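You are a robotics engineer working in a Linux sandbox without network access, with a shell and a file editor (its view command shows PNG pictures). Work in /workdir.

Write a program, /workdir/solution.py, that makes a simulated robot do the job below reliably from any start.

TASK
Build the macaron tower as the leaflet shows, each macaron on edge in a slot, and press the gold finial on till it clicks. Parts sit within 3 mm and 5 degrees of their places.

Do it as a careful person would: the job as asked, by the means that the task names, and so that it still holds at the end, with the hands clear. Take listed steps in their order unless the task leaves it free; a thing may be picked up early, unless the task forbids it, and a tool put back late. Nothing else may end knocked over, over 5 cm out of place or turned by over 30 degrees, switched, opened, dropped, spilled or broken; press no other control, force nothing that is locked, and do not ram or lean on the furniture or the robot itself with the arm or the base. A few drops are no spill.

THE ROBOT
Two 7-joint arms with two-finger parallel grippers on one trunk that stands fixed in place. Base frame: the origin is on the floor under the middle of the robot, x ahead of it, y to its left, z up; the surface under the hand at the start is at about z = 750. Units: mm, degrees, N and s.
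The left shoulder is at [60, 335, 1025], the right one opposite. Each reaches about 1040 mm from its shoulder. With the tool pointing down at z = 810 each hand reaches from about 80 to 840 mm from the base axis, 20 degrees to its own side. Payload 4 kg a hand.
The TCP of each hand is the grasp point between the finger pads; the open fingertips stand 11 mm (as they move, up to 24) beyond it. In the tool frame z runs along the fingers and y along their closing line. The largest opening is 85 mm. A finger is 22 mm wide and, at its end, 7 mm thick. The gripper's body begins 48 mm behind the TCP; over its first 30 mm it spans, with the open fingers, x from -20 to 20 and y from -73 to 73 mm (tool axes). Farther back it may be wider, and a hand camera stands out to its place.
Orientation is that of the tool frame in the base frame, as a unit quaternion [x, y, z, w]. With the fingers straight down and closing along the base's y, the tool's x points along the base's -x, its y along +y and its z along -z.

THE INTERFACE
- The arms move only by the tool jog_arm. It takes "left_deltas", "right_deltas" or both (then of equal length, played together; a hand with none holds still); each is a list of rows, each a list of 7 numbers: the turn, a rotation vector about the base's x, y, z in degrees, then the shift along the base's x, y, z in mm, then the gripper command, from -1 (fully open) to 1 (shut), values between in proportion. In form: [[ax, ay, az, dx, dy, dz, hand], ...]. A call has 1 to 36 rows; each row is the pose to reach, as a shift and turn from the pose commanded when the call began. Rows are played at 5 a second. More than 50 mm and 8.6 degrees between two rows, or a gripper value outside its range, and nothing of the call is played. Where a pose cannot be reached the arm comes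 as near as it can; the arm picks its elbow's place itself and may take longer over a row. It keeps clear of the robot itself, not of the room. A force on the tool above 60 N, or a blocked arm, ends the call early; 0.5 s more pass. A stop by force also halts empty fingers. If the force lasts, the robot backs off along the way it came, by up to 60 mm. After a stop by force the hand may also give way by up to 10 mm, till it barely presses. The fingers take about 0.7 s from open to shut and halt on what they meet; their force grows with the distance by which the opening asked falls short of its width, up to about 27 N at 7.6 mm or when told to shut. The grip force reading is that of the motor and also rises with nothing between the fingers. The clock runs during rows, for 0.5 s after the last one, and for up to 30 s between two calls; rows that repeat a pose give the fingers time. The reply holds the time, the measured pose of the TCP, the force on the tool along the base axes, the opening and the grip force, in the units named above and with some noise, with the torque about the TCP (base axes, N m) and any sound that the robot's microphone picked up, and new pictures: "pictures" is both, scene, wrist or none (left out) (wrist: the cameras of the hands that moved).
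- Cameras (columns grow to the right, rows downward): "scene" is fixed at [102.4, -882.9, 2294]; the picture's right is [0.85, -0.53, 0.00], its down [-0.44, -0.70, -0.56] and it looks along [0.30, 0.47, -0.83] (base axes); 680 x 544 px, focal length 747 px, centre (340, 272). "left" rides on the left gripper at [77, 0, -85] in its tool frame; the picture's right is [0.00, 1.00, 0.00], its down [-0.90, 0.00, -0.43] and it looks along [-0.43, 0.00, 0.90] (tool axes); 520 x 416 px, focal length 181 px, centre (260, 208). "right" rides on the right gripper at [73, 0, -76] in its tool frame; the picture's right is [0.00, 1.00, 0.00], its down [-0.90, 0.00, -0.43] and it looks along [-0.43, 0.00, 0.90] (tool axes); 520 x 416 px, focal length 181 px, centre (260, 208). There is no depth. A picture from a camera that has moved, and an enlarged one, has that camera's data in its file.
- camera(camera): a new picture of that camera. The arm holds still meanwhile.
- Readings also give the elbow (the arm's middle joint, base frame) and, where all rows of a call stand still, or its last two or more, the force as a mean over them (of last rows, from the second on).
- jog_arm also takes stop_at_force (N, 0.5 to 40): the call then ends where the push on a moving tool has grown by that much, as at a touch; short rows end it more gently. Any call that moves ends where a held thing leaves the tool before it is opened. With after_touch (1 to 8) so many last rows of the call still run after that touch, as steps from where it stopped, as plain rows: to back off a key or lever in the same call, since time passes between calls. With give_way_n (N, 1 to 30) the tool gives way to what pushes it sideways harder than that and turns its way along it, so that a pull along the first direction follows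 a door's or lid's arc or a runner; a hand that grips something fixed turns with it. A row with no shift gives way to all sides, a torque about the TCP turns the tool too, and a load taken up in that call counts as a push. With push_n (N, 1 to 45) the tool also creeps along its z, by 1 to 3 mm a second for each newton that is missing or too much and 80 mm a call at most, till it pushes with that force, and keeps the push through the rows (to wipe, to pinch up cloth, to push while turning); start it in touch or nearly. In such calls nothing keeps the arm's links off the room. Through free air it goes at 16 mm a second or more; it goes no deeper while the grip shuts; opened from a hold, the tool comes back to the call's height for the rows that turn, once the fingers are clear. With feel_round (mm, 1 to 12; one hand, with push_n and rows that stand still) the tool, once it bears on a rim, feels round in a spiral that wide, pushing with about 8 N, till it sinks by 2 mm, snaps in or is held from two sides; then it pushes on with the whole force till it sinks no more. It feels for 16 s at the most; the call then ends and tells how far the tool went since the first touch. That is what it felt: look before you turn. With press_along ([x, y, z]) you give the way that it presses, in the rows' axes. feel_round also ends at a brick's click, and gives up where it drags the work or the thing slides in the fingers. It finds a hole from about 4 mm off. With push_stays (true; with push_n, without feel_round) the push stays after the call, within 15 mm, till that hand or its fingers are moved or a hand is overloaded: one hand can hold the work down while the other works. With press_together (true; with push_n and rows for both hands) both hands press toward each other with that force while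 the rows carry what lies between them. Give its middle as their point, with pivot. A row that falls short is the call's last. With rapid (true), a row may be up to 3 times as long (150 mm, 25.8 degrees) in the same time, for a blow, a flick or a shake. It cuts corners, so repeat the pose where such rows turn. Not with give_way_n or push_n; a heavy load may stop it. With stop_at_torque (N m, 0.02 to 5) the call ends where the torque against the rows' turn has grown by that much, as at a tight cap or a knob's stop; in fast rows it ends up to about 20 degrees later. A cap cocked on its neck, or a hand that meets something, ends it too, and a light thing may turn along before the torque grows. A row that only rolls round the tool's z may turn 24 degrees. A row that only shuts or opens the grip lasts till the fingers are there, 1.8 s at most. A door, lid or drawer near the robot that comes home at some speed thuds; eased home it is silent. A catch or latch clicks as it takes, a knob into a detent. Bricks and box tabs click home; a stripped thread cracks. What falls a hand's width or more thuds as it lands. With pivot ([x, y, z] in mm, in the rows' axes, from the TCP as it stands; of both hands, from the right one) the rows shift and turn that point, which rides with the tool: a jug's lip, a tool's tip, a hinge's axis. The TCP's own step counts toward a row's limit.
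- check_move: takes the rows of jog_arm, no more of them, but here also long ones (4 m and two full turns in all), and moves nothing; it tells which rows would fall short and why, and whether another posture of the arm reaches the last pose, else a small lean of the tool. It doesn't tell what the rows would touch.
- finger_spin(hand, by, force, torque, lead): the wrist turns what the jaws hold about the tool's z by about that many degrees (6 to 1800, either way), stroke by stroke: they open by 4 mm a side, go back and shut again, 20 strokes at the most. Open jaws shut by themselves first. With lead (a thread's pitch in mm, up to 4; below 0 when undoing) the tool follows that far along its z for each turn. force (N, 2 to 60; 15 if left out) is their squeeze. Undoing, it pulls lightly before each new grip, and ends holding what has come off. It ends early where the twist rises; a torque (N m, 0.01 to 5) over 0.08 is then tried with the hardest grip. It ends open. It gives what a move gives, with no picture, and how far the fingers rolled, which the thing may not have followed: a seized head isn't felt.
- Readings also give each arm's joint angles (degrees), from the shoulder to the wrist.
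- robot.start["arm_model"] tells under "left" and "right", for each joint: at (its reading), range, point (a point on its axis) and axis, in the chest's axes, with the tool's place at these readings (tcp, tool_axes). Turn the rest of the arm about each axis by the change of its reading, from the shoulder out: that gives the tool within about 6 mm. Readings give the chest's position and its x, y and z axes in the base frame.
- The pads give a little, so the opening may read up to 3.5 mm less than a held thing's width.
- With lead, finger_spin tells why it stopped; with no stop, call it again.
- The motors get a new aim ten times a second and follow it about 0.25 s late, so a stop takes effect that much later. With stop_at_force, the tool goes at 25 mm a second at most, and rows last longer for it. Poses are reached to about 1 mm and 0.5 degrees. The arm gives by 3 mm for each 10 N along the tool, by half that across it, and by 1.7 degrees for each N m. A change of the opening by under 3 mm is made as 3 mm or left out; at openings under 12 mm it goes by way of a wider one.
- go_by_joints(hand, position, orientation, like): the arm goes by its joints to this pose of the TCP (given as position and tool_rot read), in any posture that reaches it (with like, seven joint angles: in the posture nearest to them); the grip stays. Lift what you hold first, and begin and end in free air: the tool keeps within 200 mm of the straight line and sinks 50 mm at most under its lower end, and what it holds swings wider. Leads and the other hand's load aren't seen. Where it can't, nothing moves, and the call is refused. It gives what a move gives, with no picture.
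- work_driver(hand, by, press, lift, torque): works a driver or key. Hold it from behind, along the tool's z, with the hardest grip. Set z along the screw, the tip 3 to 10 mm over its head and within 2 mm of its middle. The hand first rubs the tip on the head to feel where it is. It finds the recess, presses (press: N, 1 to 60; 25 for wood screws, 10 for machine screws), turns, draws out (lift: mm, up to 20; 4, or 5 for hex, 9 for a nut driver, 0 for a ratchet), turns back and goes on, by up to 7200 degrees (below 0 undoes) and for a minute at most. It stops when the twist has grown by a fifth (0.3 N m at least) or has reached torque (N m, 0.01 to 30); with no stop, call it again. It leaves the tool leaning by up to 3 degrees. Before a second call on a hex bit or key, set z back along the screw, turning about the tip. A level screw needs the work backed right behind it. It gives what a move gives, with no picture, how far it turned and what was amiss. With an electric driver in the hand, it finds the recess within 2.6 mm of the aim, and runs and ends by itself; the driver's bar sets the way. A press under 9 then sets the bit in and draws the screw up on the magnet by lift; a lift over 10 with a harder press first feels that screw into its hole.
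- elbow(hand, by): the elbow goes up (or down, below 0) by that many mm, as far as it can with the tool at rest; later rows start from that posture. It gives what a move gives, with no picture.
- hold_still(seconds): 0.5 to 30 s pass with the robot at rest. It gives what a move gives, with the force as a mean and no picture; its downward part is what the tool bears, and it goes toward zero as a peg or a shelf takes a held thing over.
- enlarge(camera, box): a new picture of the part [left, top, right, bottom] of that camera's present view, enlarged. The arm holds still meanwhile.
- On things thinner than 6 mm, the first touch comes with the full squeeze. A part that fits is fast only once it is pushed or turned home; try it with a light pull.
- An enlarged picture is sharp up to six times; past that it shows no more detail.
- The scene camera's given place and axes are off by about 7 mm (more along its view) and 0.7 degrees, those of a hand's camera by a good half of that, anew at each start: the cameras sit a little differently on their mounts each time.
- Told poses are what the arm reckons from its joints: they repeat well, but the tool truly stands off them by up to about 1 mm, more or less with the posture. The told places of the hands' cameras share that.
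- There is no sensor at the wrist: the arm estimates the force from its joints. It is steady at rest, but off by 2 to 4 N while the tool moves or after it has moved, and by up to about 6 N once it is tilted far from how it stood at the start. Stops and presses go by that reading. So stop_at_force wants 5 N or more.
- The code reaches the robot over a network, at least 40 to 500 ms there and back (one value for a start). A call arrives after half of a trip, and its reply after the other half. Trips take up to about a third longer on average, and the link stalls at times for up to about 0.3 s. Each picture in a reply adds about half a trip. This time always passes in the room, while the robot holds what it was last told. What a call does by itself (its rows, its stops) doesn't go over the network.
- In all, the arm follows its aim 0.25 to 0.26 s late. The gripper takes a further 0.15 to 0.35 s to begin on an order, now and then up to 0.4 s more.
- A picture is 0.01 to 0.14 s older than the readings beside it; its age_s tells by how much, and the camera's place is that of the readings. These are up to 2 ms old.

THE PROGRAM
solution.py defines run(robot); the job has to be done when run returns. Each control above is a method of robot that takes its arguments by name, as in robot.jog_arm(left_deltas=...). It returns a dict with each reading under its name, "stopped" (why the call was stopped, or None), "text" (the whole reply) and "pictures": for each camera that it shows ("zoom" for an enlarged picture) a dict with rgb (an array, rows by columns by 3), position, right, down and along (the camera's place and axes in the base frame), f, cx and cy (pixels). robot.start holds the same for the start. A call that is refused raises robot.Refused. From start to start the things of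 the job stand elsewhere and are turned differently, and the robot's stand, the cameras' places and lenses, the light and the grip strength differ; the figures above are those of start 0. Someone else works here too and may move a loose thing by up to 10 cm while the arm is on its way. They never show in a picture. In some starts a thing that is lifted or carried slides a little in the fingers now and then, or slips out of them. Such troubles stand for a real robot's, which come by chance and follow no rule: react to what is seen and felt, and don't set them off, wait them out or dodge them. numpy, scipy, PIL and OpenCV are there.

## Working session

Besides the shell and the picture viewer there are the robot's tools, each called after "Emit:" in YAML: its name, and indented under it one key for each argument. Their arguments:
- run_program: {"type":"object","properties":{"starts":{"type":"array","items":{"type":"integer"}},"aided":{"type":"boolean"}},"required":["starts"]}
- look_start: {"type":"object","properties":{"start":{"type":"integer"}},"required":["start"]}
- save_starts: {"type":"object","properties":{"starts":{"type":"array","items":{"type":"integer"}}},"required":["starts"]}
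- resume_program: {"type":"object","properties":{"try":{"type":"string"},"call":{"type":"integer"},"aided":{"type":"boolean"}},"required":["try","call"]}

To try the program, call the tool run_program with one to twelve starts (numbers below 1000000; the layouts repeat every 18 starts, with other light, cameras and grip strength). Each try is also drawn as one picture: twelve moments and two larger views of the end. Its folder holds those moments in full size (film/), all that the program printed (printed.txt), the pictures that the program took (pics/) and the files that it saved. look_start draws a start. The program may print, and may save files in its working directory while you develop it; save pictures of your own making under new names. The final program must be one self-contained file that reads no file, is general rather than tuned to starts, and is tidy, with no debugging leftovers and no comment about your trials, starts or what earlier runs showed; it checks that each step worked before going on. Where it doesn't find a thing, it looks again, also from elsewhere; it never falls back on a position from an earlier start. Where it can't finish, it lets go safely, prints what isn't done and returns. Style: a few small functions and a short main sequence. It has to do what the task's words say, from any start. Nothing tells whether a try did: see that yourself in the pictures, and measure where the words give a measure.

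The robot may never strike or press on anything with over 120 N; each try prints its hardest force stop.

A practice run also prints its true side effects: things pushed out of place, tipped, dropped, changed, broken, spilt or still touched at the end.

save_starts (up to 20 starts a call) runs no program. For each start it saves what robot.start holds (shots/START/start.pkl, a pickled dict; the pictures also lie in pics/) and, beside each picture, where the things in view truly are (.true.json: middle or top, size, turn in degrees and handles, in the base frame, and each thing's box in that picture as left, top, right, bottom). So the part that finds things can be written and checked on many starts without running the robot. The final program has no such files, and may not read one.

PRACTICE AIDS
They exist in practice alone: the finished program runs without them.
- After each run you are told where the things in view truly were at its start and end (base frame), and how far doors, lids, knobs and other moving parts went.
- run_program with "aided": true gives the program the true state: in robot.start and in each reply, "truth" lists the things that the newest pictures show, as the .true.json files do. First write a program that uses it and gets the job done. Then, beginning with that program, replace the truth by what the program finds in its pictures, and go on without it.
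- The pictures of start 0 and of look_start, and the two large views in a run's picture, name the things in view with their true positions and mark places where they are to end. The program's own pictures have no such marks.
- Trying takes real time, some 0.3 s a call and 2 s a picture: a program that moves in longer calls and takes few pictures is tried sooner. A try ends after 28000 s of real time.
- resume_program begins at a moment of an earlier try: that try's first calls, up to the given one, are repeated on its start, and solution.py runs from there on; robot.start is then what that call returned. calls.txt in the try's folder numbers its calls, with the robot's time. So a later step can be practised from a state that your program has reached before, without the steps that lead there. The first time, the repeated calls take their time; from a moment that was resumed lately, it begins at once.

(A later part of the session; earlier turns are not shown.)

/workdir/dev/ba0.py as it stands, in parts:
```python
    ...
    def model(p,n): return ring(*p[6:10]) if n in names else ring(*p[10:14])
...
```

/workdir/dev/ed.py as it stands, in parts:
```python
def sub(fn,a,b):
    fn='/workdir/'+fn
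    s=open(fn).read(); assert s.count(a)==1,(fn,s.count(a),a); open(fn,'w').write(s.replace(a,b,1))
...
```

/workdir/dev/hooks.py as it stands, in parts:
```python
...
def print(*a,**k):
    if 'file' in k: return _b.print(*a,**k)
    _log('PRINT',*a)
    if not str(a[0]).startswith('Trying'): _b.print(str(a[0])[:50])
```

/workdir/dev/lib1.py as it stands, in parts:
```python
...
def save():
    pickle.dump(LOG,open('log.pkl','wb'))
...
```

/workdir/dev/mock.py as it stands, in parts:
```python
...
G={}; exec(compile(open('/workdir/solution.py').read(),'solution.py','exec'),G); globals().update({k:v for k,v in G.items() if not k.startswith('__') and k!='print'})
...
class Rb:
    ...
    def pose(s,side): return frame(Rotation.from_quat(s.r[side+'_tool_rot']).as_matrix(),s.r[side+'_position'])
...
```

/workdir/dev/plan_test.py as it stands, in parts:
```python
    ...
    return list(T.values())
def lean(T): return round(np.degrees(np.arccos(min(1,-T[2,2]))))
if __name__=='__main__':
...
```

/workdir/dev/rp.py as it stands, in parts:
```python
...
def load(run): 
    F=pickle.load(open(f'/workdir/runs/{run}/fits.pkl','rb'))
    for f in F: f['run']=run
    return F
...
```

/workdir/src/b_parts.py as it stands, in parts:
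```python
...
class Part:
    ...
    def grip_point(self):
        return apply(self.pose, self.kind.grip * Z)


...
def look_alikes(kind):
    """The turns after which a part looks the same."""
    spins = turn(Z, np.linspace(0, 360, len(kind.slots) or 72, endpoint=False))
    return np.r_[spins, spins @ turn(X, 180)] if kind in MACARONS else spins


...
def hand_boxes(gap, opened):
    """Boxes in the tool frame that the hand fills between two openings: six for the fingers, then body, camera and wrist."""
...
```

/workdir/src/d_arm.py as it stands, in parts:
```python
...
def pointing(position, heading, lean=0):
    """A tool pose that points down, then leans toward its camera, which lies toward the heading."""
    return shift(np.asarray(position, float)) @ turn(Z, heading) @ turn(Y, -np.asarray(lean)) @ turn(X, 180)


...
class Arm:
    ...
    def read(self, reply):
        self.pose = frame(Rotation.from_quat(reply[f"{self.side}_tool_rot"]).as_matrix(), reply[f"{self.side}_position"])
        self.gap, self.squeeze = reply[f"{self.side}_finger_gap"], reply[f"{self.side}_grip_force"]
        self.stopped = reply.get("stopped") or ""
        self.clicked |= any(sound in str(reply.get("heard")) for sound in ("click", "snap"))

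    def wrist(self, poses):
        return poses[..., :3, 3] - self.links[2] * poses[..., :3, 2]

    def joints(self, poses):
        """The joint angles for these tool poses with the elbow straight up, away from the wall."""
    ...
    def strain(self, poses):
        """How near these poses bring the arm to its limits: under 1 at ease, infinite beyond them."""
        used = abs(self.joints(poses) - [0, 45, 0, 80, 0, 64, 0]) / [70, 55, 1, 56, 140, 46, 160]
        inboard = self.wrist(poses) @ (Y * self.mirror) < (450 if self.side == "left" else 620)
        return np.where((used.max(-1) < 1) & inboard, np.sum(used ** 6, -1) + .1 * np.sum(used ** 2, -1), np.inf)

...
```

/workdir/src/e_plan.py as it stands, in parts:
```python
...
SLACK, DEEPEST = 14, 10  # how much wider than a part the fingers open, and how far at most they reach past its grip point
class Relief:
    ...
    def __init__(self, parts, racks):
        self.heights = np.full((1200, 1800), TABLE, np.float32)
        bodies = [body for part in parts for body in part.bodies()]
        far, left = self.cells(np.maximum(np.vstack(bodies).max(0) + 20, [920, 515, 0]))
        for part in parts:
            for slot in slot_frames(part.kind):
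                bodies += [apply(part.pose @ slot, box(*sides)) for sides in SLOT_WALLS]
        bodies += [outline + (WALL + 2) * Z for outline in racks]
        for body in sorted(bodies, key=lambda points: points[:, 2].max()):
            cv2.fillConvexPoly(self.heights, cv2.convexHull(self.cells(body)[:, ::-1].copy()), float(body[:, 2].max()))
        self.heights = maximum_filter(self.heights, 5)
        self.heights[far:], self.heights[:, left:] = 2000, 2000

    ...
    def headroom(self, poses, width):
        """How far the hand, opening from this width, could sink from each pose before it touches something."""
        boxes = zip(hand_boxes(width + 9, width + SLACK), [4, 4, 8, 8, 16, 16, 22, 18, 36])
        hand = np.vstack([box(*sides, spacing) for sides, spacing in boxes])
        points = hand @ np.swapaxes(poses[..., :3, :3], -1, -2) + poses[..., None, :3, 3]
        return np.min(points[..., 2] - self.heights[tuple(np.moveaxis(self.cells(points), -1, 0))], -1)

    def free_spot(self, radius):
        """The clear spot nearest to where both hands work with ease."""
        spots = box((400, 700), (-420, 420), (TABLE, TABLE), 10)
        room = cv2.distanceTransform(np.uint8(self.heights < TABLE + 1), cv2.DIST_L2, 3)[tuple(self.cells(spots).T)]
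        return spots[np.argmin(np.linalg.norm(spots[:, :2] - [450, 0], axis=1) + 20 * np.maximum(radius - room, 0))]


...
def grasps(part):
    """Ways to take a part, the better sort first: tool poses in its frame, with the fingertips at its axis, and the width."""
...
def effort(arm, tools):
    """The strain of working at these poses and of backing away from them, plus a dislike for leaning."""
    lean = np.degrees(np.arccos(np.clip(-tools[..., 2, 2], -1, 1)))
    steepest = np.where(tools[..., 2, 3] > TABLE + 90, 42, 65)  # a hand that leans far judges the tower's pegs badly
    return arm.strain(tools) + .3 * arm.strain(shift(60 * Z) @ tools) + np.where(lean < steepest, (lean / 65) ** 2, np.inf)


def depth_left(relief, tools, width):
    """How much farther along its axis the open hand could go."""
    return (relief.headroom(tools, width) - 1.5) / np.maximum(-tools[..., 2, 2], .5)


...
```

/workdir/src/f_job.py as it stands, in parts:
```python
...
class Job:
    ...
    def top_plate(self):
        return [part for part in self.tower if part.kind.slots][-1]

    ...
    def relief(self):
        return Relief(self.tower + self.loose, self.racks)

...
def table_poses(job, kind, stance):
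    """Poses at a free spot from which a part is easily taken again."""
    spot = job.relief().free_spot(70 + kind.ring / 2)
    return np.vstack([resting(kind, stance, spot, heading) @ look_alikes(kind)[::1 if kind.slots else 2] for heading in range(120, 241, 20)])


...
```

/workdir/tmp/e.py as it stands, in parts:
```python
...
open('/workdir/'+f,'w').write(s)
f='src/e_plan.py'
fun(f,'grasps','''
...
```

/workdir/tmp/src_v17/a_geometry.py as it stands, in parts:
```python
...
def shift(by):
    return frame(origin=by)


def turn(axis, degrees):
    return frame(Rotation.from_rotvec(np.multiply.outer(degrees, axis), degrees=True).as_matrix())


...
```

```bash
cd /workdir && cat src/d_arm.py; cat dev/mock.py; cat dev/hooks.py; cat dev/build.sh; cat dev/ed.py; cat dev/sum.py; cat dev/lg
```

```text
# ---------------------------------------------------------------- the arms

def pointing(position, heading, lean=0):
    """A tool pose that points down, then leans toward its camera, which lies toward the heading."""
    return shift(np.asarray(position, float)) @ turn(Z, heading) @ turn(Y, -np.asarray(lean)) @ turn(X, 180)


def seen_end_on(kind, ways):
    """Whether, at these tool poses in its frame, the camera looks too nearly along a gold part to tell its tilt."""
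    return (kind.colour == "gold") & (abs(ways[..., 2, :3] @ unit(np.array([-77, 0, 100]))) > .9)


class Arm:
    def __init__(self, robot, side):
        self.robot, self.side = robot, side
        self.mirror = np.array([1, 1 if side == "left" else -1, 1])
        self.model, self.chest = robot.start["arm_model"][side], np.array(robot.start["chest position"])
        root, shoulder, _, elbow, _, wrist, _ = np.array(self.model["point"])
        self.shoulder = np.r_[root[:2], shoulder[2]] + self.chest
        self.links = np.linalg.norm([elbow - shoulder, wrist - elbow, self.model["tcp"] - wrist], axis=1)
        self.eye, self.grey = np.eye(4), None  # the camera's error on its mount, and the table's colour in it
        self.held = None  # a part, with its pose in the tool frame
        self.opening, self.clicked = 85, False
        self.read(robot.start)

    def read(self, reply):
        self.pose = frame(Rotation.from_quat(reply[f"{self.side}_tool_rot"]).as_matrix(), reply[f"{self.side}_position"])
        self.gap, self.squeeze = reply[f"{self.side}_finger_gap"], reply[f"{self.side}_grip_force"]
        self.stopped = reply.get("stopped") or ""
        self.clicked |= any(sound in str(reply.get("heard")) for sound in ("click", "snap"))

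    def wrist(self, poses):
        return poses[..., :3, 3] - self.links[2] * poses[..., :3, 2]

    def joints(self, poses):
        """The joint angles for these tool poses with the elbow straight up, away from the wall."""
        upper, fore, _ = self.links
        _, closing, tool = np.moveaxis(poses[..., :3, :3] * self.mirror[:, None] * self.mirror, -1, 0)
        span = (self.wrist(poses) - self.shoulder) * self.mirror
        reach, ahead = np.linalg.norm(span, axis=-1, keepdims=True), unit(span)
        cosine = np.clip((upper ** 2 + reach ** 2 - fore ** 2) / (2 * upper * reach), -.9999, .9999)
        hinge = unit(np.cross(Z, ahead))
        arm = cosine * ahead + np.sqrt(1 - cosine ** 2) * np.cross(ahead, hinge)
        forearm = unit(span - upper * arm)
        knuckle = unit(np.cross(forearm, tool))
        return np.stack([twist(hinge, Y, Z), twist(Z, arm, hinge), 0 * reach[..., 0], twist(arm, forearm, hinge),
                         twist(hinge, knuckle, forearm), twist(forearm, tool, knuckle), twist(knuckle, -closing, tool)], -1)

    def pose_at(self, joints):
        pose = frame(np.transpose(self.model["tool_axes"]), self.model["tcp"])
        for point, axis, by in list(zip(self.model["point"], self.model["axis"], joints - self.model["at"]))[::-1]:
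            pose = shift(point) @ turn(axis, by) @ shift(-np.array(point)) @ pose
        return shift(self.chest) @ pose

    def strain(self, poses):
        """How near these poses bring the arm to its limits: under 1 at ease, infinite beyond them."""
        used = abs(self.joints(poses) - [0, 45, 0, 80, 0, 64, 0]) / [70, 55, 1, 56, 140, 46, 160]
        inboard = self.wrist(poses) @ (Y * self.mirror) < (450 if self.side == "left" else 620)
        return np.where((used.max(-1) < 1) & inboard, np.sum(used ** 6, -1) + .1 * np.sum(used ** 2, -1), np.inf)

    def within_reach(self, pose):
        """The pose, drawn toward the shoulder if the arm would be stretched."""
        span = self.wrist(pose) - self.shoulder
        excess = np.hypot(*span[:2]) - np.sqrt(max((sum(self.links[:2]) - 28) ** 2 - span[2] ** 2, 0))
        return shift(-max(excess, 0) * unit(span * [1, 1, 0])) @ pose

    def jog(self, pose, step=30, **options):
        """Goes straight to the pose; tells whether a touch that was asked for ended the move."""
        way = offset(self.pose, pose)
        count = int(min(34, 1 + max(np.linalg.norm(way[:3]) / step, np.linalg.norm(way[3:]) / 6)))
        rows = [[*way[3:] * share, *way[:3] * share, 1 - 2 * self.opening / 85] for share in [*np.arange(1, count + 1) / count, 1]]
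        return self.order(self.robot.jog_arm, **{f"{self.side}_deltas": np.array(rows).tolist()}, **options)

    def order(self, control, **arguments):
        """Calls a control and watches over the held part; tells whether a touch that was asked for ended the call."""
        self.read(control(**arguments))
        slipped = "left the tool" in self.stopped
        if self.held and (slipped or self.squeeze < 1):
            self.check_grip()
        if self.stopped and (self.held if slipped else "stop_at_force" not in arguments):
            raise Trouble(self.stopped)
        return bool(self.stopped)

    def rise(self, height):
        if self.pose[2, 3] < height - 3:
            self.jog(self.within_reach(shift((height - self.pose[2, 3]) * Z) @ self.pose))

    def swing(self, pose, splits=2):
        """Goes to the pose by the joints; where that is refused, in shorter stages."""
        joints = self.joints(pose)
        try:
            self.order(self.robot.go_by_joints, hand=self.side, position=pose[:3, 3].tolist(), like=joints.tolist(),
                       orientation=Rotation.from_matrix(pose[:3, :3]).as_quat().tolist())
        except self.robot.Refused:
            if splits:
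                self.swing(self.pose_at((self.joints(self.pose) + joints) / 2), splits - 1)
                self.swing(pose, splits - 1)
            else:
                self.jog(pose)

    def travel(self, pose, height):
        """Goes to the pose from above, crossing the table no lower than this height."""
        over = self.within_reach(shift(max(height - pose[2, 3], 0) * Z) @ pose)
        self.rise(height)
        self.swing(over)
        if np.linalg.norm(offset(self.pose, pose)) > 3:
            self.jog(pose)

    def stay(self, rows, **options):
        self.order(self.robot.jog_arm, **{f"{self.side}_deltas": [[0] * 6 + [1 - 2 * self.opening / 85]] * rows}, **options)

    def fingers(self, opening):
        self.opening = opening
        self.stay(2)

    def grip(self, kind, width):
        """Shuts on a part; tells whether it is between the fingers. The jaws would crush a macaron that is over
        a millimetre wider than asked, so they come at it again and again until they only just hold it."""
        if kind not in MACARONS:
            self.fingers(width - 9)
            return self.squeeze > 5 and abs(self.gap - width) < 4.5
        opening = width - .7
        for _ in range(14):
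            self.fingers(opening + 3.5)
            self.fingers(opening)
            if 1.9 < self.squeeze < 8 and not self.stopped:
                return True
            opening += .35 if self.squeeze > 1.9 or self.stopped else -.35
        return False

    def check_grip(self):
        """Makes sure that the held part is still there, and measures how it sits in the fingers."""
        kind, pose, share = self.held.kind, self.pose @ self.held.pose, 0
        if not seen_end_on(kind, inverse(self.held.pose)):
            self.look()
            view = self.look_at(Part(kind, pose), masked=False)
            found, share = fit(view, kind, pose, IN_HAND, self.pose)
            slide = offset(pose @ shift(kind.grip * Z), found @ shift(kind.grip * Z))
            if share > max(agreement(view, kind, pose) + .05, .4) and (kind is not COLUMN or np.linalg.norm(slide) > 3):
                self.held.pose = inverse(self.pose) @ found
        if self.squeeze < 1 and (share < .5 or kind not in MACARONS):
            self.held = None
            raise Trouble(f"the {kind.name} slipped out of the fingers")

    def view(self, picture, masked=True):
        hidden = [apply(self.pose, box(*sides)) for sides in hand_boxes(self.gap, self.gap)[:6]]
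        hidden.append(apply(self.pose, box((-40, 24), (-45, 45), (-75, -45))))
        if self.held and masked:
            hidden += [apply(self.pose, body) for body in self.held.bodies()]
        return View(picture, self.eye, self.grey, hidden)

    def look(self):
        self.picture = self.robot.camera(camera=self.side)["pictures"][self.side]
        return self.view(self.picture)

    def look_at(self, part, masked=True):
        """An enlarged view of the place of a part; look() comes first."""
        wide, size = self.view(self.picture), np.array(self.picture["rgb"].shape[1::-1])
        pixels, margin = wide.project(np.vstack(part.bodies())), 20 * wide.focal / wide.depth(part.pose[:3, 3])
        low, high = np.clip([pixels.min(0) - margin, pixels.max(0) + margin], 0, size)
        half = size / 2 * np.clip(max((high - low) / size), 1 / 6, .98)
        middle = np.clip((low + high) / 2, half, size - half)
        corners = [int(round(value)) for value in (*middle - half, *middle + half)]
        return self.view(self.robot.enlarge(camera=self.side, box=corners)["pictures"]["zoom"], masked)


"""flow test: python3 dev/mock.py starts... ; uses solution.py (with hooks)"""
import sys,os,glob,json,pickle
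import numpy as np
os.makedirs('/workdir/tmp/mock',exist_ok=True); os.chdir('/workdir/tmp/mock')
G={}; exec(compile(open('/workdir/solution.py').read(),'solution.py','exec'),G); globals().update({k:v for k,v in G.items() if not k.startswith('__') and k!='print'})
def layout(s):
    T={}
    for fn in glob.glob(f'/workdir/shots/{s}/**/*.true.json',recursive=True):
        J=json.load(open(fn)); J=J if isinstance(J,list) else J['things']
        for t in J: T[t['name'],tuple(t.get('centre',t.get('middle')))]=t
    return list(T.values())
KN={'tower base':BASE,'large tier':LARGE,'small tier':SMALL,'tower column':COLUMN,'tower finial':FINIAL,'purple macaron':PURPLE,'teal macaron':TEAL,'white macaron':WHITE}
class Rb:
    class Refused(Exception): pass
    def __init__(s,n):
        s.start=pickle.load(open(f'/workdir/shots/{n}/start.pkl','rb')); s.r={k:v for k,v in s.start.items() if k not in('pictures','arm_model')}; s.r['stopped']=None; s.r['truth']=layout(n)
        s.cam={}
        for side in('left','right'):
            p=s.start['pictures'][side]; s.cam[side]=inverse(s.pose(side))@frame(np.c_[p['right'],p['down'],p['along']],p['position'])
    def pose(s,side): return frame(Rotation.from_quat(s.r[side+'_tool_rot']).as_matrix(),s.r[side+'_position'])
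    def put(s,side,T): s.r[side+'_position']=list(T[:3,3]); s.r[side+'_tool_rot']=list(Rotation.from_matrix(T[:3,:3]).as_quat())
    def go_by_joints(s,hand,position,orientation,like): s.put(hand,frame(Rotation.from_quat(orientation).as_matrix(),position)); return dict(s.r)
    def jog_arm(s,left_deltas=None,right_deltas=None,**k):
        side='left' if left_deltas else 'right'; rows=np.array(left_deltas or right_deltas); assert len(rows)<=36 and abs(rows[:,6]).max()<=1
        d=np.diff(np.r_[np.zeros((1,7)),rows],axis=0); assert np.linalg.norm(d[:,:3],axis=1).max()<8.6 and np.linalg.norm(d[:,3:6],axis=1).max()<50
        row=rows[-1]; T=nudged(s.pose(side),np.r_[row[3:6],row[:3]]); o=(1-row[6])*42.5
        if o==0 and k.get('stop_at_force')==8: T[2,3]+=9
        s.put(side,T)
        w={6:15,17:26,22:31,25.3:26,39.3:40,49:58,44:53}.get(round(o,1)); s.r[side+'_finger_gap']=w or o; s.r[side+'_grip_force']=6 if w else 0
        return dict(s.r,**({'heard':'snap'} if k.get('push_n') else {}))
    def pic(s,side):
        T=s.pose(side)@s.cam[side]; return dict(s.start['pictures'][side],position=T[:3,3],right=T[:3,0],down=T[:3,1],along=T[:3,2])
    def camera(s,camera): return dict(s.r,pictures={camera:s.pic(camera)})
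    def enlarge(s,camera,box): assert 0<=box[0]<box[2]<=520 and 0<=box[1]<box[3]<=416,box; return dict(s.r,pictures={'zoom':s.pic(camera)})
    def hold_still(s,seconds): return dict(s.r)
for n in map(int,sys.argv[1:]):
    if os.path.exists('log.txt'): os.remove('log.txt')
    parts=[];racks=[]
    for t in layout(n):
        k=KN.get(t['name']); c=np.array(t['centre'],float)
        if k is BASE: base=Part(BASE,min(resting(BASE,BASE.stances[0],c,t['yaw']-90)@look_alikes(BASE),key=lambda p:p[0,0]))
        elif k in MACARONS: parts.append(Part(k,resting(k,(90,30),c,t['yaw']+90))); racks.append(apply(shift(c*[1,1,0]+760*Z)@turn(Z,t['yaw']),box((-38,38),(-32,32),(0,0))))
        elif k: parts.append(Part(k,resting(k,k.stances[0],c,t['yaw']-90)))
    if n==13: parts=[p for p in parts if p.kind is not FINIAL]+[Part(FINIAL,resting(FINIAL,FINIAL.stances[1],np.array([886,-363]),-88))]
    for k in (WHITE,FINIAL):
        while sum(p.kind is k for p in parts)<LEAFLET.count(k):
            spot=Relief(parts+[base],racks).free_spot(60); parts.append(Part(k,resting(k,k.stances[1],spot,n*50.)))
    def cal(job,arm): arm.grey=np.ones(3,np.float32); return base
    def stock(job,arm,a): job.loose=parts; job.racks=racks
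    G['calibrate']=cal; G['take_stock']=stock; G['_fit']=lambda v,k,p,s,a=None:(p,.9)
    G['run'](Rb(n)); L=open('log.txt').read()
    print(n,'calls',G['_S']['n'],'picks',L.count('CHOOSE'),'troubles',L.count('TROUBLE'),L[L.find('Traceback'):][-600:] if 'Traceback' in L else ''); G['_S']['n']=0; G['_S']['fits']=[]


# ======== practice hooks ========
import sys as _sys, time as _time, pickle as _pickle, traceback as _tb, os as _os
np.set_printoptions(suppress=True,precision=1,linewidth=220)
_S={'n':0,'t':0,'truth':[],'robot':None,'fits':[],'pic':None}
def _log(*a):
    with open('log.txt','a') as f: print(f"{_S['t']:.0f}s #{_S['n']}",*a,file=f)
def _true(kind,p):
    T=[t for t in _S['truth'] if kind.name in t['name']]
    return min(T,key=lambda t:np.linalg.norm(np.array(t['centre'])-p)) if T else None
def _mid(kind,pose):
    z={'base':9.4,'large tier':14.4,'small tier':14.4,'column':26.5,'finial':29}.get(kind.name,0); return apply(pose,z*Z)
def _cmp(kind,pose):
    p=_mid(kind,pose); t=_true(kind,p); ax=pose[:3,2]
    s=f"{kind.name} {p} tilt {np.degrees(np.arccos(min(1,ax[2]))):.1f} az {np.degrees(np.arctan2(ax[1],ax[0])):.0f}"+(f" yaw {np.degrees(np.arctan2(pose[1,0],pose[0,0])):.1f}" if kind.slots else '')
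    if t:
        s+=f" | err {p-t['centre']} tyaw {t['yaw']} ttilt {t['tilt']}"
        if kind.slots: m=360/len(kind.slots); s+=f" dyaw {(np.degrees(np.arctan2(pose[1,0],pose[0,0]))-t['yaw']+90+m/2)%m-m/2:.1f}"
    return s
class _Robot:
    def __init__(s,r): s._r=r; s.start=r.start; s.Refused=r.Refused
    def __getattr__(s,name):
        def call(**k):
            _S['n']+=1
            try: r=getattr(s._r,name)(**k)
            except s.Refused as e: _log('REFUSED',name,e,{a:np.round(b) for a,b in k.items() if a in('position','like')}); raise
            _S['t']=r.get('t',_S['t'])
            if name in('camera','enlarge'):
                if name=='camera': _S['truth']=list(r.get('truth',[]))
                else: _S['truth']=_S['truth']+list(r.get('truth',[]))
            else:
                side=k.get('hand') or ('left' if 'left_deltas' in k else 'right')
                extra={a:v for a,v in r.items() if not a.startswith(('left','right','chest')) and a not in('t','text','truth','pictures','stopped')}
                _log('   ',name[:3],side[0],np.array(r[side+'_position']),'F',r[side+'_wrist_force'],'gap',r[side+'_finger_gap'],r[side+'_grip_force'],'q',np.round(r[side+'_joint angles']).astype(int),'elb',int(r[side+'_elbow'][1]),k.get('stop_at_force',''),r['stopped'] or '',extra or '',[l for l in r['text'].split('\n') if any(w in l for w in('click','thud','sound','crack'))] or '')
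            return r
        return call
_view=Arm.view
def _view2(self,picture,masked=True):
    v=_view(self,picture,masked); v.src=dict(picture={k:x for k,x in picture.items() if k!='rgb'},eye=self.eye,grey=self.grey,tool=self.pose,gap=self.gap,side=self.side,n=_S['n'],held=self.held and (self.held.kind.name,self.held.pose),masked=masked); return v
Arm.view=_view2
_look=Arm.look
def _look2(self):
    v=_look(self); _S['fits'].append(dict(who='wide',caller=_sys._getframe(1).f_code.co_name,truth=list(_S['truth']),**v.src)); return v
Arm.look=_look2
_fit=fit
def fit(view,kind,pose,spreads,axes=np.eye(4)):
    out=_fit(view,kind,pose,spreads,axes); who=_sys._getframe(1).f_code.co_name
    if who not in('best_fit','<listcomp>'):
        d=offset(inverse(axes)@pose@shift(kind.grip*Z),inverse(axes)@out[0]@shift(kind.grip*Z))
        _log('FIT',who,f'{out[1]:.2f}',len(match(view,kind,out[0],2)[0]),'d',d,_cmp(kind,out[0]))
        _S['fits'].append(dict(who=who,kind=kind.name,guess=pose,pose=out[0],share=out[1],spreads=spreads,axes=axes,true=_true(kind,_mid(kind,out[0])),**view.src))
    return out
_best_fit=best_fit
def best_fit(view,guesses,spreads):
    part,share=_best_fit(view,guesses,spreads); _log('SEE',f'{share:.2f}',len(match(view,part.kind,part.pose,2)[0]),_cmp(part.kind,part.pose))
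    _S['fits'].append(dict(who='see',kind=part.kind.name,guess=guesses[0].pose,pose=part.pose,share=share,spreads=spreads,axes=np.eye(4),true=_true(part.kind,_mid(part.kind,part.pose)),**view.src)); return part,share
def _wrap(name,show):
    f=globals()[name]
    def g(*a,**k):
        t=_time.process_time(); r=f(*a,**k); _log(name.upper(),show(r,*a),f'cpu {_time.process_time()-t:.1f}'); return r
    globals()[name]=g
def _tool(T): return f"lean {np.degrees(np.arccos(-T[2,2])):.0f} camz {T[2,0]:.2f} head {np.degrees(np.arctan2(T[1,0],T[0,0])):.0f}"
_wrap('choose',lambda p,job,kind,seats:f"{kind.name} {p.arm.side} cost {p.cost:.2f} seat {p.seat} at {p.part.grip_point()} {_tool(p.part.pose@p.grasp)} width {p.width} depth {finger_tip(p.width)-(inverse(p.grasp)@np.r_[0,0,kind.grip,1])[2]:.1f}")
_wrap('plan_delivery',lambda i,arm,goals,relief:None if i is None else _tool(goals[i]@inverse(arm.held.pose)))
_wrap('calibrate',lambda b,job,arm:f"{offset(np.eye(4),arm.eye)} {_cmp(BASE,b.pose)}")
_wrap('survey',lambda r,job:f"missing {[k.name for k in set(LEAFLET) if job.missing(k)]}")
_wrap('lower',lambda r,arm,tool,*a:f"short {r:.1f} off {offset(tool,arm.pose)}")
_solve=solve
def solve(errors,guess,spreads,tol):
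    r=_solve(errors,guess,spreads,tol)
    if len(guess)==9 and tol==1: e=abs(errors(r)); _log('CALFIT',np.mean(e<1.5).round(2),np.mean(e<.5).round(2),len(e))
    return r
_init=Trouble.__init__
def _tinit(self,*a): _log('TROUBLE',*a); _init(self,*a)
Trouble.__init__=_tinit
_run=run
def run(robot):
    r=_Robot(robot)
    try: _run(r)
    except Exception: _log(_tb.format_exc()); _b.print('CRASH',_tb.format_exc()[-120:])
    finally: _pickle.dump(_S['fits'],open('fits.pkl','wb'))
import builtins as _b
def print(*a,**k):
    if 'file' in k: return _b.print(*a,**k)
    _log('PRINT',*a)
    if not str(a[0]).startswith('Trying'): _b.print(str(a[0])[:50])
#!/bin/bash
cd /workdir; cat src/[a-z]_*.py > solution.py
if [ "$1" != final ]; then cat dev/hooks.py $@ >> solution.py; fi
python3 -c "import ast;ast.parse(open('solution.py').read())" && wc -l solution.py
def sub(fn,a,b):
    fn='/workdir/'+fn
    s=open(fn).read(); assert s.count(a)==1,(fn,s.count(a),a); open(fn,'w').write(s.replace(a,b,1))
def fun(fn,name,new):
    """replace a top-level def/class"""
    import re
    fn='/workdir/'+fn; s=open(fn).read()
    m=re.search(r'^(def|class) '+name+r'\b.*?(?=^\S|\Z)',s,re.S|re.M); assert m,name
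    new=new.strip('\n'); open(fn,'w').write(s[:m.start()]+(new+'\n\n\n' if new else '')+s[m.end():])
"""summary of runs: python3 dev/sum.py 030"""
import sys,glob,re,collections
for d in sorted(sum([glob.glob(f'/workdir/runs/{a}*') for a in sys.argv[1:]],[]),key=lambda s:(s.split('_')[0],int(s.split('start')[1]))):
    L=open(d+'/log.txt').read().split('\n'); T=[re.sub(r'^\d+s ','',l).replace('TROUBLE ','').replace(' macaron','')[:60] for l in L if 'TROUBLE' in l]
    fm=max([float(m.group(2)) for l in L for m in [re.search(r'gap (2[2-6]\.\d) (\S+)',l)] if m and float(m.group(2))<12]+[0])
    print(d.split('/')[-1],L[-2].split(' ')[:2],'picks',sum('CHOOSE' in l for l in L),'lowers',sum('LOWER' in l for l in L),'refused',sum('REFUSED' in l for l in L),'Fmax',fm,T[:6],'CRASH' if any('Traceback' in l for l in L) else '')
#!/bin/bash
# lg run from to [m]
awk -v a=$2 -v b=$3 '{n=substr($2,2)+0} n>=a && n<=b' /workdir/runs/$1/log.txt | grep -v ' SEE ' | if [ -z "$4" ]; then grep -v '#[0-9]*     '; else cat; fi | sed -E 's/^[0-9]+s //; s/ +/ /g; s/ cpu [0-9.]+//; s/ q \[[^]]*\] elb -?[0-9]+//; s/ macaron//' | cut -c1-${W:-170}
```

```bash
cd /workdir && dev/build.sh && cat > dev/dbg.py <<'E'
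"""where does planning fail: python3 dev/dbg.py start"""
import sys
src=open('/workdir/dev/mock.py').read()
head,tail=src.split("for n in map(int,sys.argv[1:]):")
exec(head)
class Stop(BaseException): pass
_ch=G['choose']
def ch(job,kind,seats):
    try: return _ch(job,kind,seats)
    except Trouble:
        G['JOB']=job,kind,seats; raise Stop
G['choose']=ch
try: exec("for n in map(int,sys.argv[1:]):"+tail)
except Stop:
    job,kind,seats=G['JOB']; relief=job.relief()
    print('failed',kind.name,'tower',job.tower[0].pose[:3,3],'seats',[(job.top_plate().pose@s)[:3,3] for s in seats],'spot',relief.free_spot(70))
    for part in job.loose:
        if part.kind is kind:
            print(part.grip_point(),part.pose[:3,2].round(2).tolist())
            for arm in job.arms:
                for ways,width in grasps(part):
                    c=effort(arm,part.pose@ways); ok=np.isfinite(c); d=depth_left(relief,part.pose@ways[ok],width) if ok.any() else np.zeros(0)
                    least=-2 if kind in MACARONS else 3.5
                    w=ways[ok][d>least]
                    out=[]
                    for nm,goals in [('seat',job.top_plate().pose@s@look_alikes(kind)) for s in seats]+[('table',table_poses(job,kind,st)) for st in kind.stances]:
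                        if len(w):
                            T=goals@w[:,None]; e=np.isfinite(effort(arm,T)); Te=T[e][:3000]
                            out.append((nm,int(e.sum()),np.round(depth_left(relief,shift(kind.drop*Z)@Te,width).max(),1) if len(Te) else None))
                    print('  ',arm.side,width,len(ways),'reach',ok.sum(),'bestdepth',d.max().round(1) if len(d) else None,'ok',len(w),out)
E
for s in 17 0 13; do python3 dev/dbg.py $s; done
```

```text
1127 solution.py
failed purple macaron tower [620.  -69.  764.2] seats [array([ 671.2, -116.7,  784.2]), array([681.2, -35.1, 784.2]), array([606.6,  -0.3, 784.2])] spot [400. -84. 750.]
[470. 195. 780.] [-0.47, 0.88, 0.0]
   left 26 50 reach 43 bestdepth -17.2 ok 0 []
   right 26 50 reach 26 bestdepth -17.2 ok 0 []
[590. 127. 780.] [-0.47, 0.88, 0.0]
   left 26 50 reach 39 bestdepth -17.2 ok 0 []
   right 26 50 reach 8 bestdepth -21.2 ok 0 []
[524.  93. 780.] [-0.47, 0.88, 0.0]
   left 26 50 reach 42 bestdepth -17.2 ok 0 []
   right 26 50 reach 9 bestdepth -21.2 ok 0 []
failed white macaron tower [640.  -13.  764.2] seats [array([653.7,  24.6, 912.2])] spot [400.  -93.9 750. ]
[448.4 -14.8 770. ] [0.5, -0.87, -0.0]
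   left 26 50 reach 44 bestdepth -12.7 ok 0 []
   right 26 50 reach 10 bestdepth -21.1 ok 0 []
failed white macaron tower [723.   44.  764.2] seats [array([740.5,   8. , 912.2])] spot [535.5 -34.6 750. ]
[448.4  -4.9 770. ] [-0.5, -0.87, 0.0]
   left 26 50 reach 10 bestdepth -21.1 ok 0 []
   right 26 50 reach 46 bestdepth -21.1 ok 0 []solution.py:1103: RuntimeWarning: invalid value encountered in arccos
  def _tool(T): return f"lean {np.degrees(np.arccos(-T[2,2])):.0f} camz {T[2,0]:.2f} head {np.degrees(np.arctan2(T[1,0],T[0,0])):.0f}"
solution.py:1103: RuntimeWarning: invalid value encountered in arccos
  def _tool(T): return f"lean {np.degrees(np.arccos(-T[2,2])):.0f} camz {T[2,0]:.2f} head {np.degrees(np.arctan2(T[1,0],T[0,0])):.0f}"
```

```bash
cd /workdir && python3 - <<'E'
import sys; sys.path.insert(0,'dev')
from ed import *
sub('src/e_plan.py',"self.heights = maximum_filter(self.heights, 5)","self.heights = cv2.dilate(self.heights, cv2.getStructuringElement(cv2.MORPH_ELLIPSE, (5, 5)))")
sub('src/e_plan.py',"hand_boxes(width + 9, width + SLACK)","hand_boxes(width + 10, width + SLACK)")
sub('dev/hooks.py',"np.arccos(-T[2,2])","np.arccos(min(1,-T[2,2]))")
E
dev/build.sh; nproc; for s in $(seq 0 17); do (mkdir -p tmp/m$s; sed "s#/workdir/tmp/mock#/workdir/tmp/m$s#g" dev/mock.py > tmp/m$s/mock.py; python3 tmp/m$s/mock.py $s) & if (( s % 4 == 3 )); then wait; fi; done; wait
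```

```text
1127 solution.py
2
The tower is built.
2 calls 601 picks 19 troubles 0 
The tower is built.
1 calls 597 picks 19 troubles 0 
The tower is built.
3 calls 596 picks 19 troubles 0 
The tower is built.
0 calls 601 picks 19 troubles 0 
The tower is built.
4 calls 602 picks 19 troubles 0 
The tower is built.
5 calls 575 picks 18 troubles 0 
The tower is built.
6 calls 578 picks 18 troubles 0 
The tower is built.
7 calls 598 picks 19 troubles 0 
The tower is built.
11 calls 584 picks 18 troubles 0 
The tower is built.
9 calls 574 picks 18 troubles 0 
The tower is built.
8 calls 599 picks 19 troubles 0 
The tower is built.
10 calls 586 picks 18 troubles 0 
The tower is built.
12 calls 581 picks 18 troubles 0 
The tower is built.
13 calls 577 picks 17 troubles 1 
The tower is built.
15 calls 603 picks 19 troubles 0 
The tower is built.
14 calls 597 picks 19 troubles 0 
The tower is built.
16 calls 573 picks 18 troubles 0 
The tower is built.
17 calls 599 picks 19 troubles 0 
```

```bash
cd /workdir && python3 dev/dbg.py 13; grep -E "CHOOSE|TROUBLE" tmp/m13/log.txt | tail -4; ls runs | tail -9; ls runs/030_start13 2>/dev/null
```

```text
failed finial tower [723.   44.  764.2] seats [array([723. ,  44. , 912.2])] spot [448.4  -4.9 750. ]
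[ 886.  -363.   765.5] [0.03, -1.0, 0.07]
   left 31 50 reach 0 bestdepth None ok 0 []
   left 58 50 reach 0 bestdepth None ok 0 []
   right 31 50 reach 0 bestdepth None ok 0 []
   right 58 50 reach 3 bestdepth -1242.3 ok 0 []
0s #453 CHOOSE white macaron right cost 1.69 seat 1 at [ 601. -136.  780.] lean 0 camz 0.00 head 3 width 26 depth 1.3 cpu 0.6
0s #485 CHOOSE white macaron left cost 3.63 seat 0 at [448.4  -4.9 763. ] lean 35 camz -0.57 head 20 width 40 depth 7.9 cpu 1.2
0s #509 CHOOSE white macaron left cost 1.49 seat 0 at [448.4  -4.9 770. ] lean 5 camz -0.09 head -30 width 26 depth 2.9 cpu 0.0
0s #541 TROUBLE no finial is in sight and within reach
029_start13
030_start0
030_start10
030_start13
030_start14
030_start16
030_start2
030_start5
030_start8
calls.txt
film
film.png
fits.pkl
log.txt
pics
printed.txt
solution.py
```

```bash
cd /workdir && cat >> dev/dbg.py <<'E'
    if len(sys.argv)>1 and sys.argv[1]=='13':
        arm=job.arms[1]; print(arm.links,arm.shoulder, arm.model['range'])
        for head in (0,180):
          for lean in range(0,70,10):
            T=pointing([886,-363,775],0,lean)@turn(Z,head); print(head,lean,arm.wrist(T).round(),np.linalg.norm(arm.wrist(T)-arm.shoulder).round(),arm.joints(T).round(),arm.strain(T))
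E
python3 dev/dbg.py 13 | tail -15; grep -i finial runs/030_start13/log.txt | head -5; python3 - <<'E'
import glob,json
for s in range(18):
    T={}
    for fn in glob.glob(f'/workdir/shots/{s}/**/*.true.json',recursive=True):
        J=json.load(open(fn)); J=J if isinstance(J,list) else J['things']
        for t in J: T[t['name'],tuple(t.get('centre',t.get('middle')))]=t
    print(s,[(t['name'].split()[-1][:4] if 'tier' not in t['name'] else t['name'][:5],t['centre'][:2]) for t in T.values() if 'macaron' not in t['name']])
E
```

```text
[420.8 314.5 309.5] [  60.  -330.1 1024.8] [[-175.0, 175.0], [-126.0, 126.0], [-175.0, 175.0], [2.0, 145.0], [-175.0, 175.0], [-117.0, 117.0], [-175.0, 175.0]]
0 0 [ 886. -363. 1085.] 829.0 [-2. 85.  0.  2.  0. 93.  2.] inf
0 10 [ 832. -363. 1080.] 775.0 [-2. 85.  0.  2. -0. 83.  2.] inf
0 20 [ 780. -363. 1066.] 722.0 [-3. 77.  0. 22. -1. 61.  3.] inf
0 30 [ 731. -363. 1043.] 672.0 [-3. 68.  0. 48. -3. 34.  5.] 0.21223214762379367
0 40 [ 687. -363. 1012.] 628.0 [-3. 65.  0. 63. -9. 12. 11.] inf
0 50 [ 649. -363.  974.] 592.0 [  -3.   64.    0.   74. -163.    8.  165.] inf
0 60 [ 618. -363.  930.] 567.0 [  -3.   67.    0.   80. -173.   27.  176.] inf
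180 0 [ 886. -363. 1085.] 829.0 [  -2.   85.    0.    2.    0.   93. -178.] inf
180 10 [ 832. -363. 1080.] 775.0 [  -2.   85.    0.    2.   -0.   83. -178.] inf
180 20 [ 780. -363. 1066.] 722.0 [  -3.   77.    0.   22.   -1.   61. -177.] inf
180 30 [ 731. -363. 1043.] 672.0 [  -3.   68.    0.   48.   -3.   34. -175.] inf
180 40 [ 687. -363. 1012.] 628.0 [  -3.   65.    0.   63.   -9.   12. -169.] inf
180 50 [ 649. -363.  974.] 592.0 [  -3.   64.    0.   74. -163.    8.  -15.] inf
180 60 [ 618. -363.  930.] 567.0 [  -3.   67.    0.   80. -173.   27.   -4.] inf
142s #120 SEE 0.94 87 finial [ 885.4 -363.4  764.6] tilt 86.0 az -88
812s #653 TROUBLE no finial is in sight and within reach
812s #653 PRINT Trying again: no finial is in sight and within reach.
820s #658 FIT check_seat 0.00 70 d [0. 0. 0. 0. 0. 0.] finial [722.5  42.5 940.5] tilt 0.1 az -50
842s #674 SEE 0.94 96 finial [ 886.1 -362.8  764.6] tilt 86.0 az -88
0 [('base', [640.0, -13.0]), ('colu', [435.0, 233.0]), ('large', [768.0, 252.0]), ('colu', [521.0, -397.0]), ('small', [753.0, -338.0])]
1 [('base', [510.0, -61.0]), ('colu', [471.0, 127.0]), ('large', [834.0, 288.0]), ('colu', [409.0, -442.0]), ('small', [745.0, -240.0])]
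2 [('base', [690.0, 49.0]), ('colu', [523.0, 388.0]), ('large', [833.0, 389.0]), ('colu', [402.0, -264.0]), ('small', [854.0, -261.0])]
3 [('base', [625.0, -61.0]), ('colu', [508.0, 101.0]), ('large', [876.0, 292.0]), ('colu', [502.0, -448.0]), ('small', [684.0, -271.0])]
4 [('base', [574.0, -3.0]), ('colu', [739.0, 282.0]), ('large', [815.0, 93.0]), ('colu', [676.0, -419.0]), ('small', [798.0, -327.0])]
5 [('base', [649.0, 0.0]), ('colu', [478.0, 115.0]), ('large', [807.0, 357.0]), ('colu', [727.0, -179.0]), ('small', [774.0, -359.0])]
6 [('base', [654.0, 44.0]), ('colu', [480.0, 49.0]), ('large', [778.0, 384.0]), ('colu', [386.0, -331.0]), ('small', [740.0, -155.0])]
7 [('base', [612.0, -49.0]), ('colu', [528.0, 335.0]), ('large', [801.0, 275.0]), ('colu', [698.0, -550.0]), ('small', [828.0, -391.0])]
8 [('base', [701.0, 37.0]), ('colu', [410.0, 263.0]), ('large', [586.0, 476.0]), ('colu', [592.0, -204.0]), ('small', [884.0, -275.0])]
9 [('base', [595.0, -15.0]), ('colu', [687.0, 387.0]), ('large', [865.0, 342.0]), ('colu', [489.0, -381.0]), ('small', [769.0, -319.0])]
10 [('base', [722.0, 45.0]), ('colu', [639.0, 414.0]), ('large', [834.0, 386.0]), ('colu', [592.0, -365.0]), ('small', [850.0, -330.0])]
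11 [('base', [696.0, 36.0]), ('colu', [815.0, 423.0]), ('large', [857.0, 292.0]), ('colu', [666.0, -437.0]), ('small', [867.0, -319.0])]
12 [('base', [662.0, -8.0]), ('colu', [707.0, 394.0]), ('large', [858.0, 271.0]), ('colu', [599.0, -386.0]), ('small', [853.0, -297.0])]
13 [('base', [723.0, 44.0]), ('colu', [742.0, 446.0]), ('large', [769.0, 264.0]), ('colu', [456.0, -285.0]), ('small', [800.0, -151.0])]
14 [('base', [689.0, 98.0]), ('colu', [466.0, 397.0]), ('large', [795.0, 369.0]), ('colu', [809.0, -108.0]), ('small', [859.0, -227.0])]
15 [('base', [604.0, -4.0]), ('colu', [627.0, 381.0]), ('large', [779.0, 303.0]), ('colu', [679.0, -404.0]), ('small', [823.0, -389.0])]
16 [('base', [634.0, 98.0]), ('colu', [549.0, 517.0]), ('large', [796.0, 486.0]), ('colu', [554.0, -343.0]), ('small', [787.0, -286.0])]
17 [('base', [620.0, -69.0]), ('colu', [611.0, 333.0]), ('large', [747.0, 226.0]), ('colu', [515.0, -443.0]), ('small', [777.0, -396.0])]
```

View /workdir/runs/030_start13/film.png

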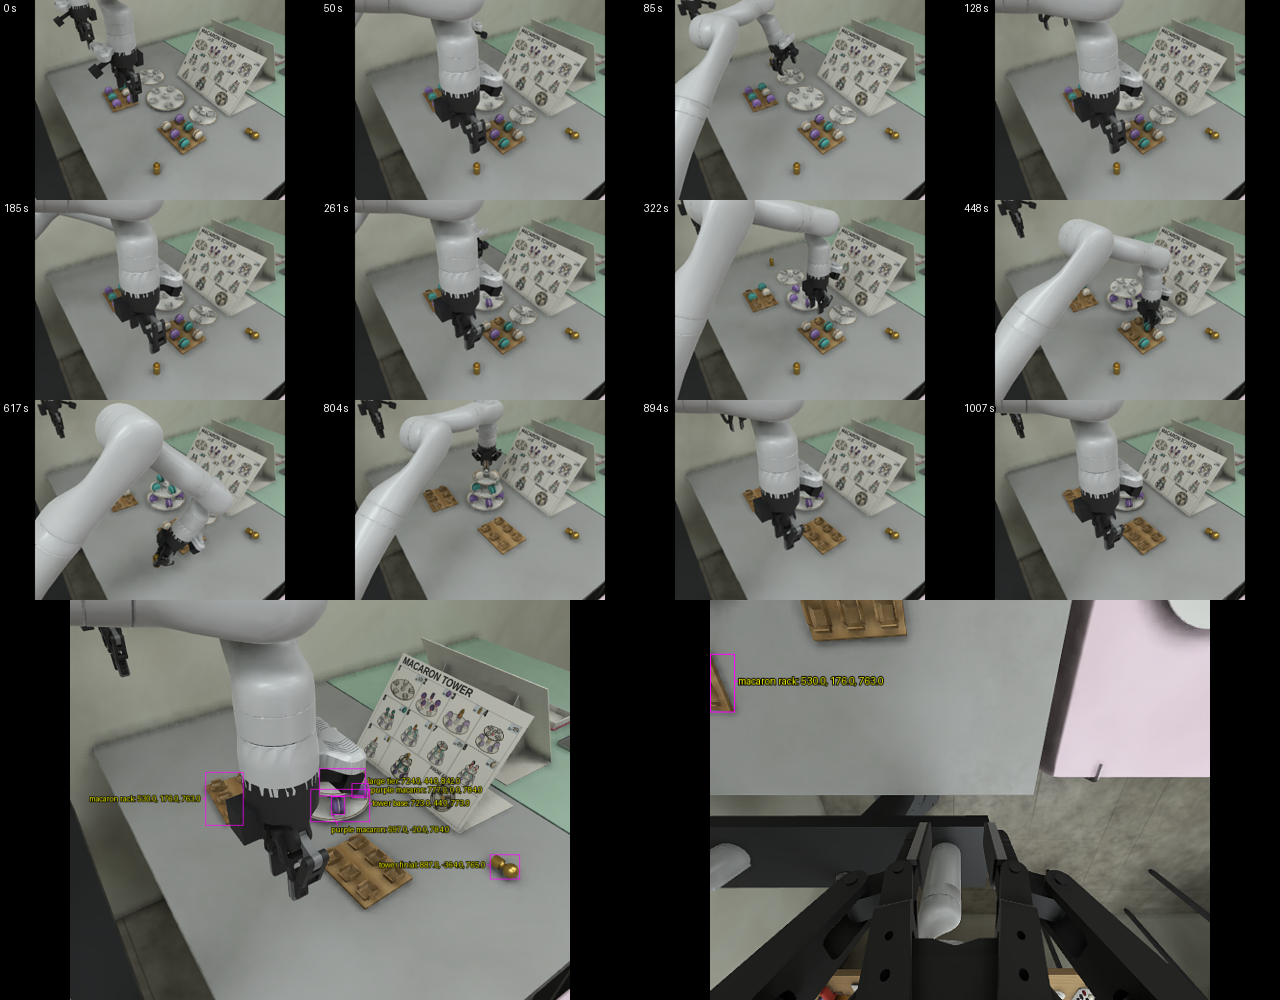

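```bash
cd /workdir && python3 - <<'E'
from PIL import Image
import glob
ims=[Image.open(glob.glob(f'shots/{s}/pics/*scene.png')[0]) for s in (13,1,4,8)]
W=Image.new('RGB',(1360,1088))
for i,im in enumerate(ims): W.paste(im,(680*(i%2),544*(i//2)))
W.save('tmp/a.png')
E
```

```text
(no output)
```

View /workdir/tmp/a.png

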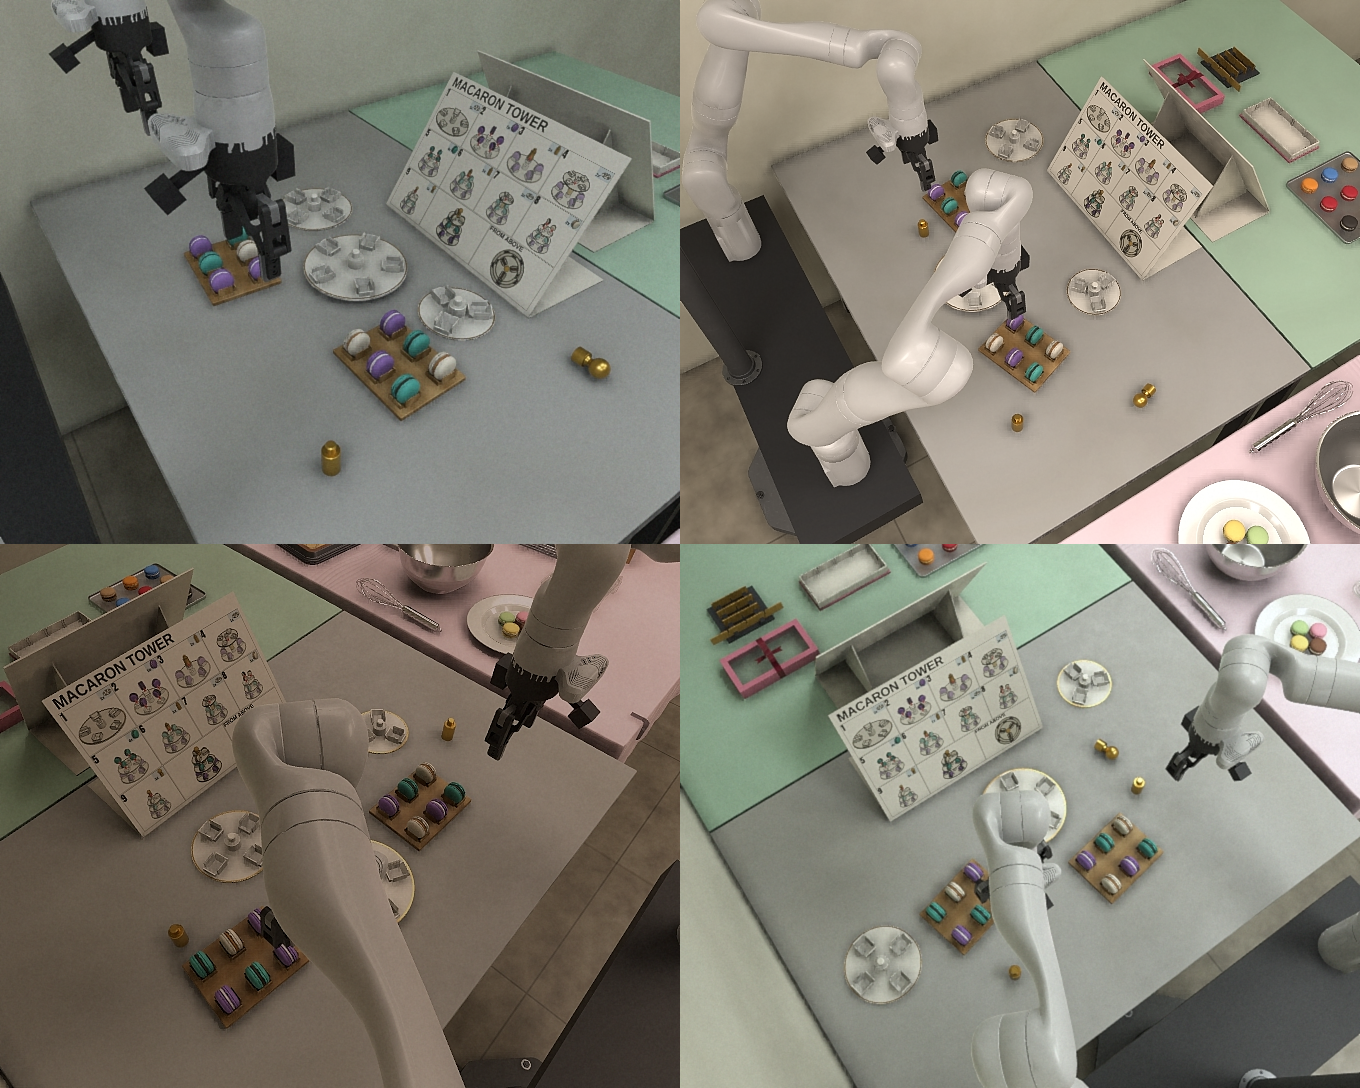

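```bash
cd /workdir && python3 - <<'E'
import pickle,numpy as np
for s,(bl,br,tl,tr) in {13:[(386,203),(528,314),(453,72),(631,156)],1:[(1050-680,161),(1141-680,280),(1101-680,78),(1213-680,186)],8:[(887-680,822-544),(1043-680,730-544),(829-680,712-544),(1005-680,617-544)]}.items():
    p=pickle.load(open(f'shots/{s}/start.pkl','rb'))['pictures']['scene']
    C=np.array(p['position']); ray=lambda q:np.array(p['along'])+np.array(p['right'])*(q[0]-p['cx'])/p['f']+np.array(p['down'])*(q[1]-p['cy'])/p['f']
    B=[C+ray(q)*(750-C[2])/ray(q)[2] for q in (bl,br)]; e=B[1]-B[0]; e/=np.linalg.norm(e)
    T=[C+ray(q)*((b-C)@e)/(ray(q)@e) for q,b in zip((tl,tr),B)]
    print(s,np.round(B),np.round(T))
E
```

```text
13 [[ 918.  189.  750.]
 [ 907. -230.  750.]] [[1069.  185. 1010.]
 [1061. -234. 1010.]]
1 [[ 878.  213.  750.]
 [ 862. -240.  750.]] [[1020.  208.  987.]
 [1011. -245. 1021.]]
8 [[ 857.  294.  750.]
 [ 843. -128.  750.]] [[ 923.  292. 1146.]
 [ 999. -134. 1005.]]
```

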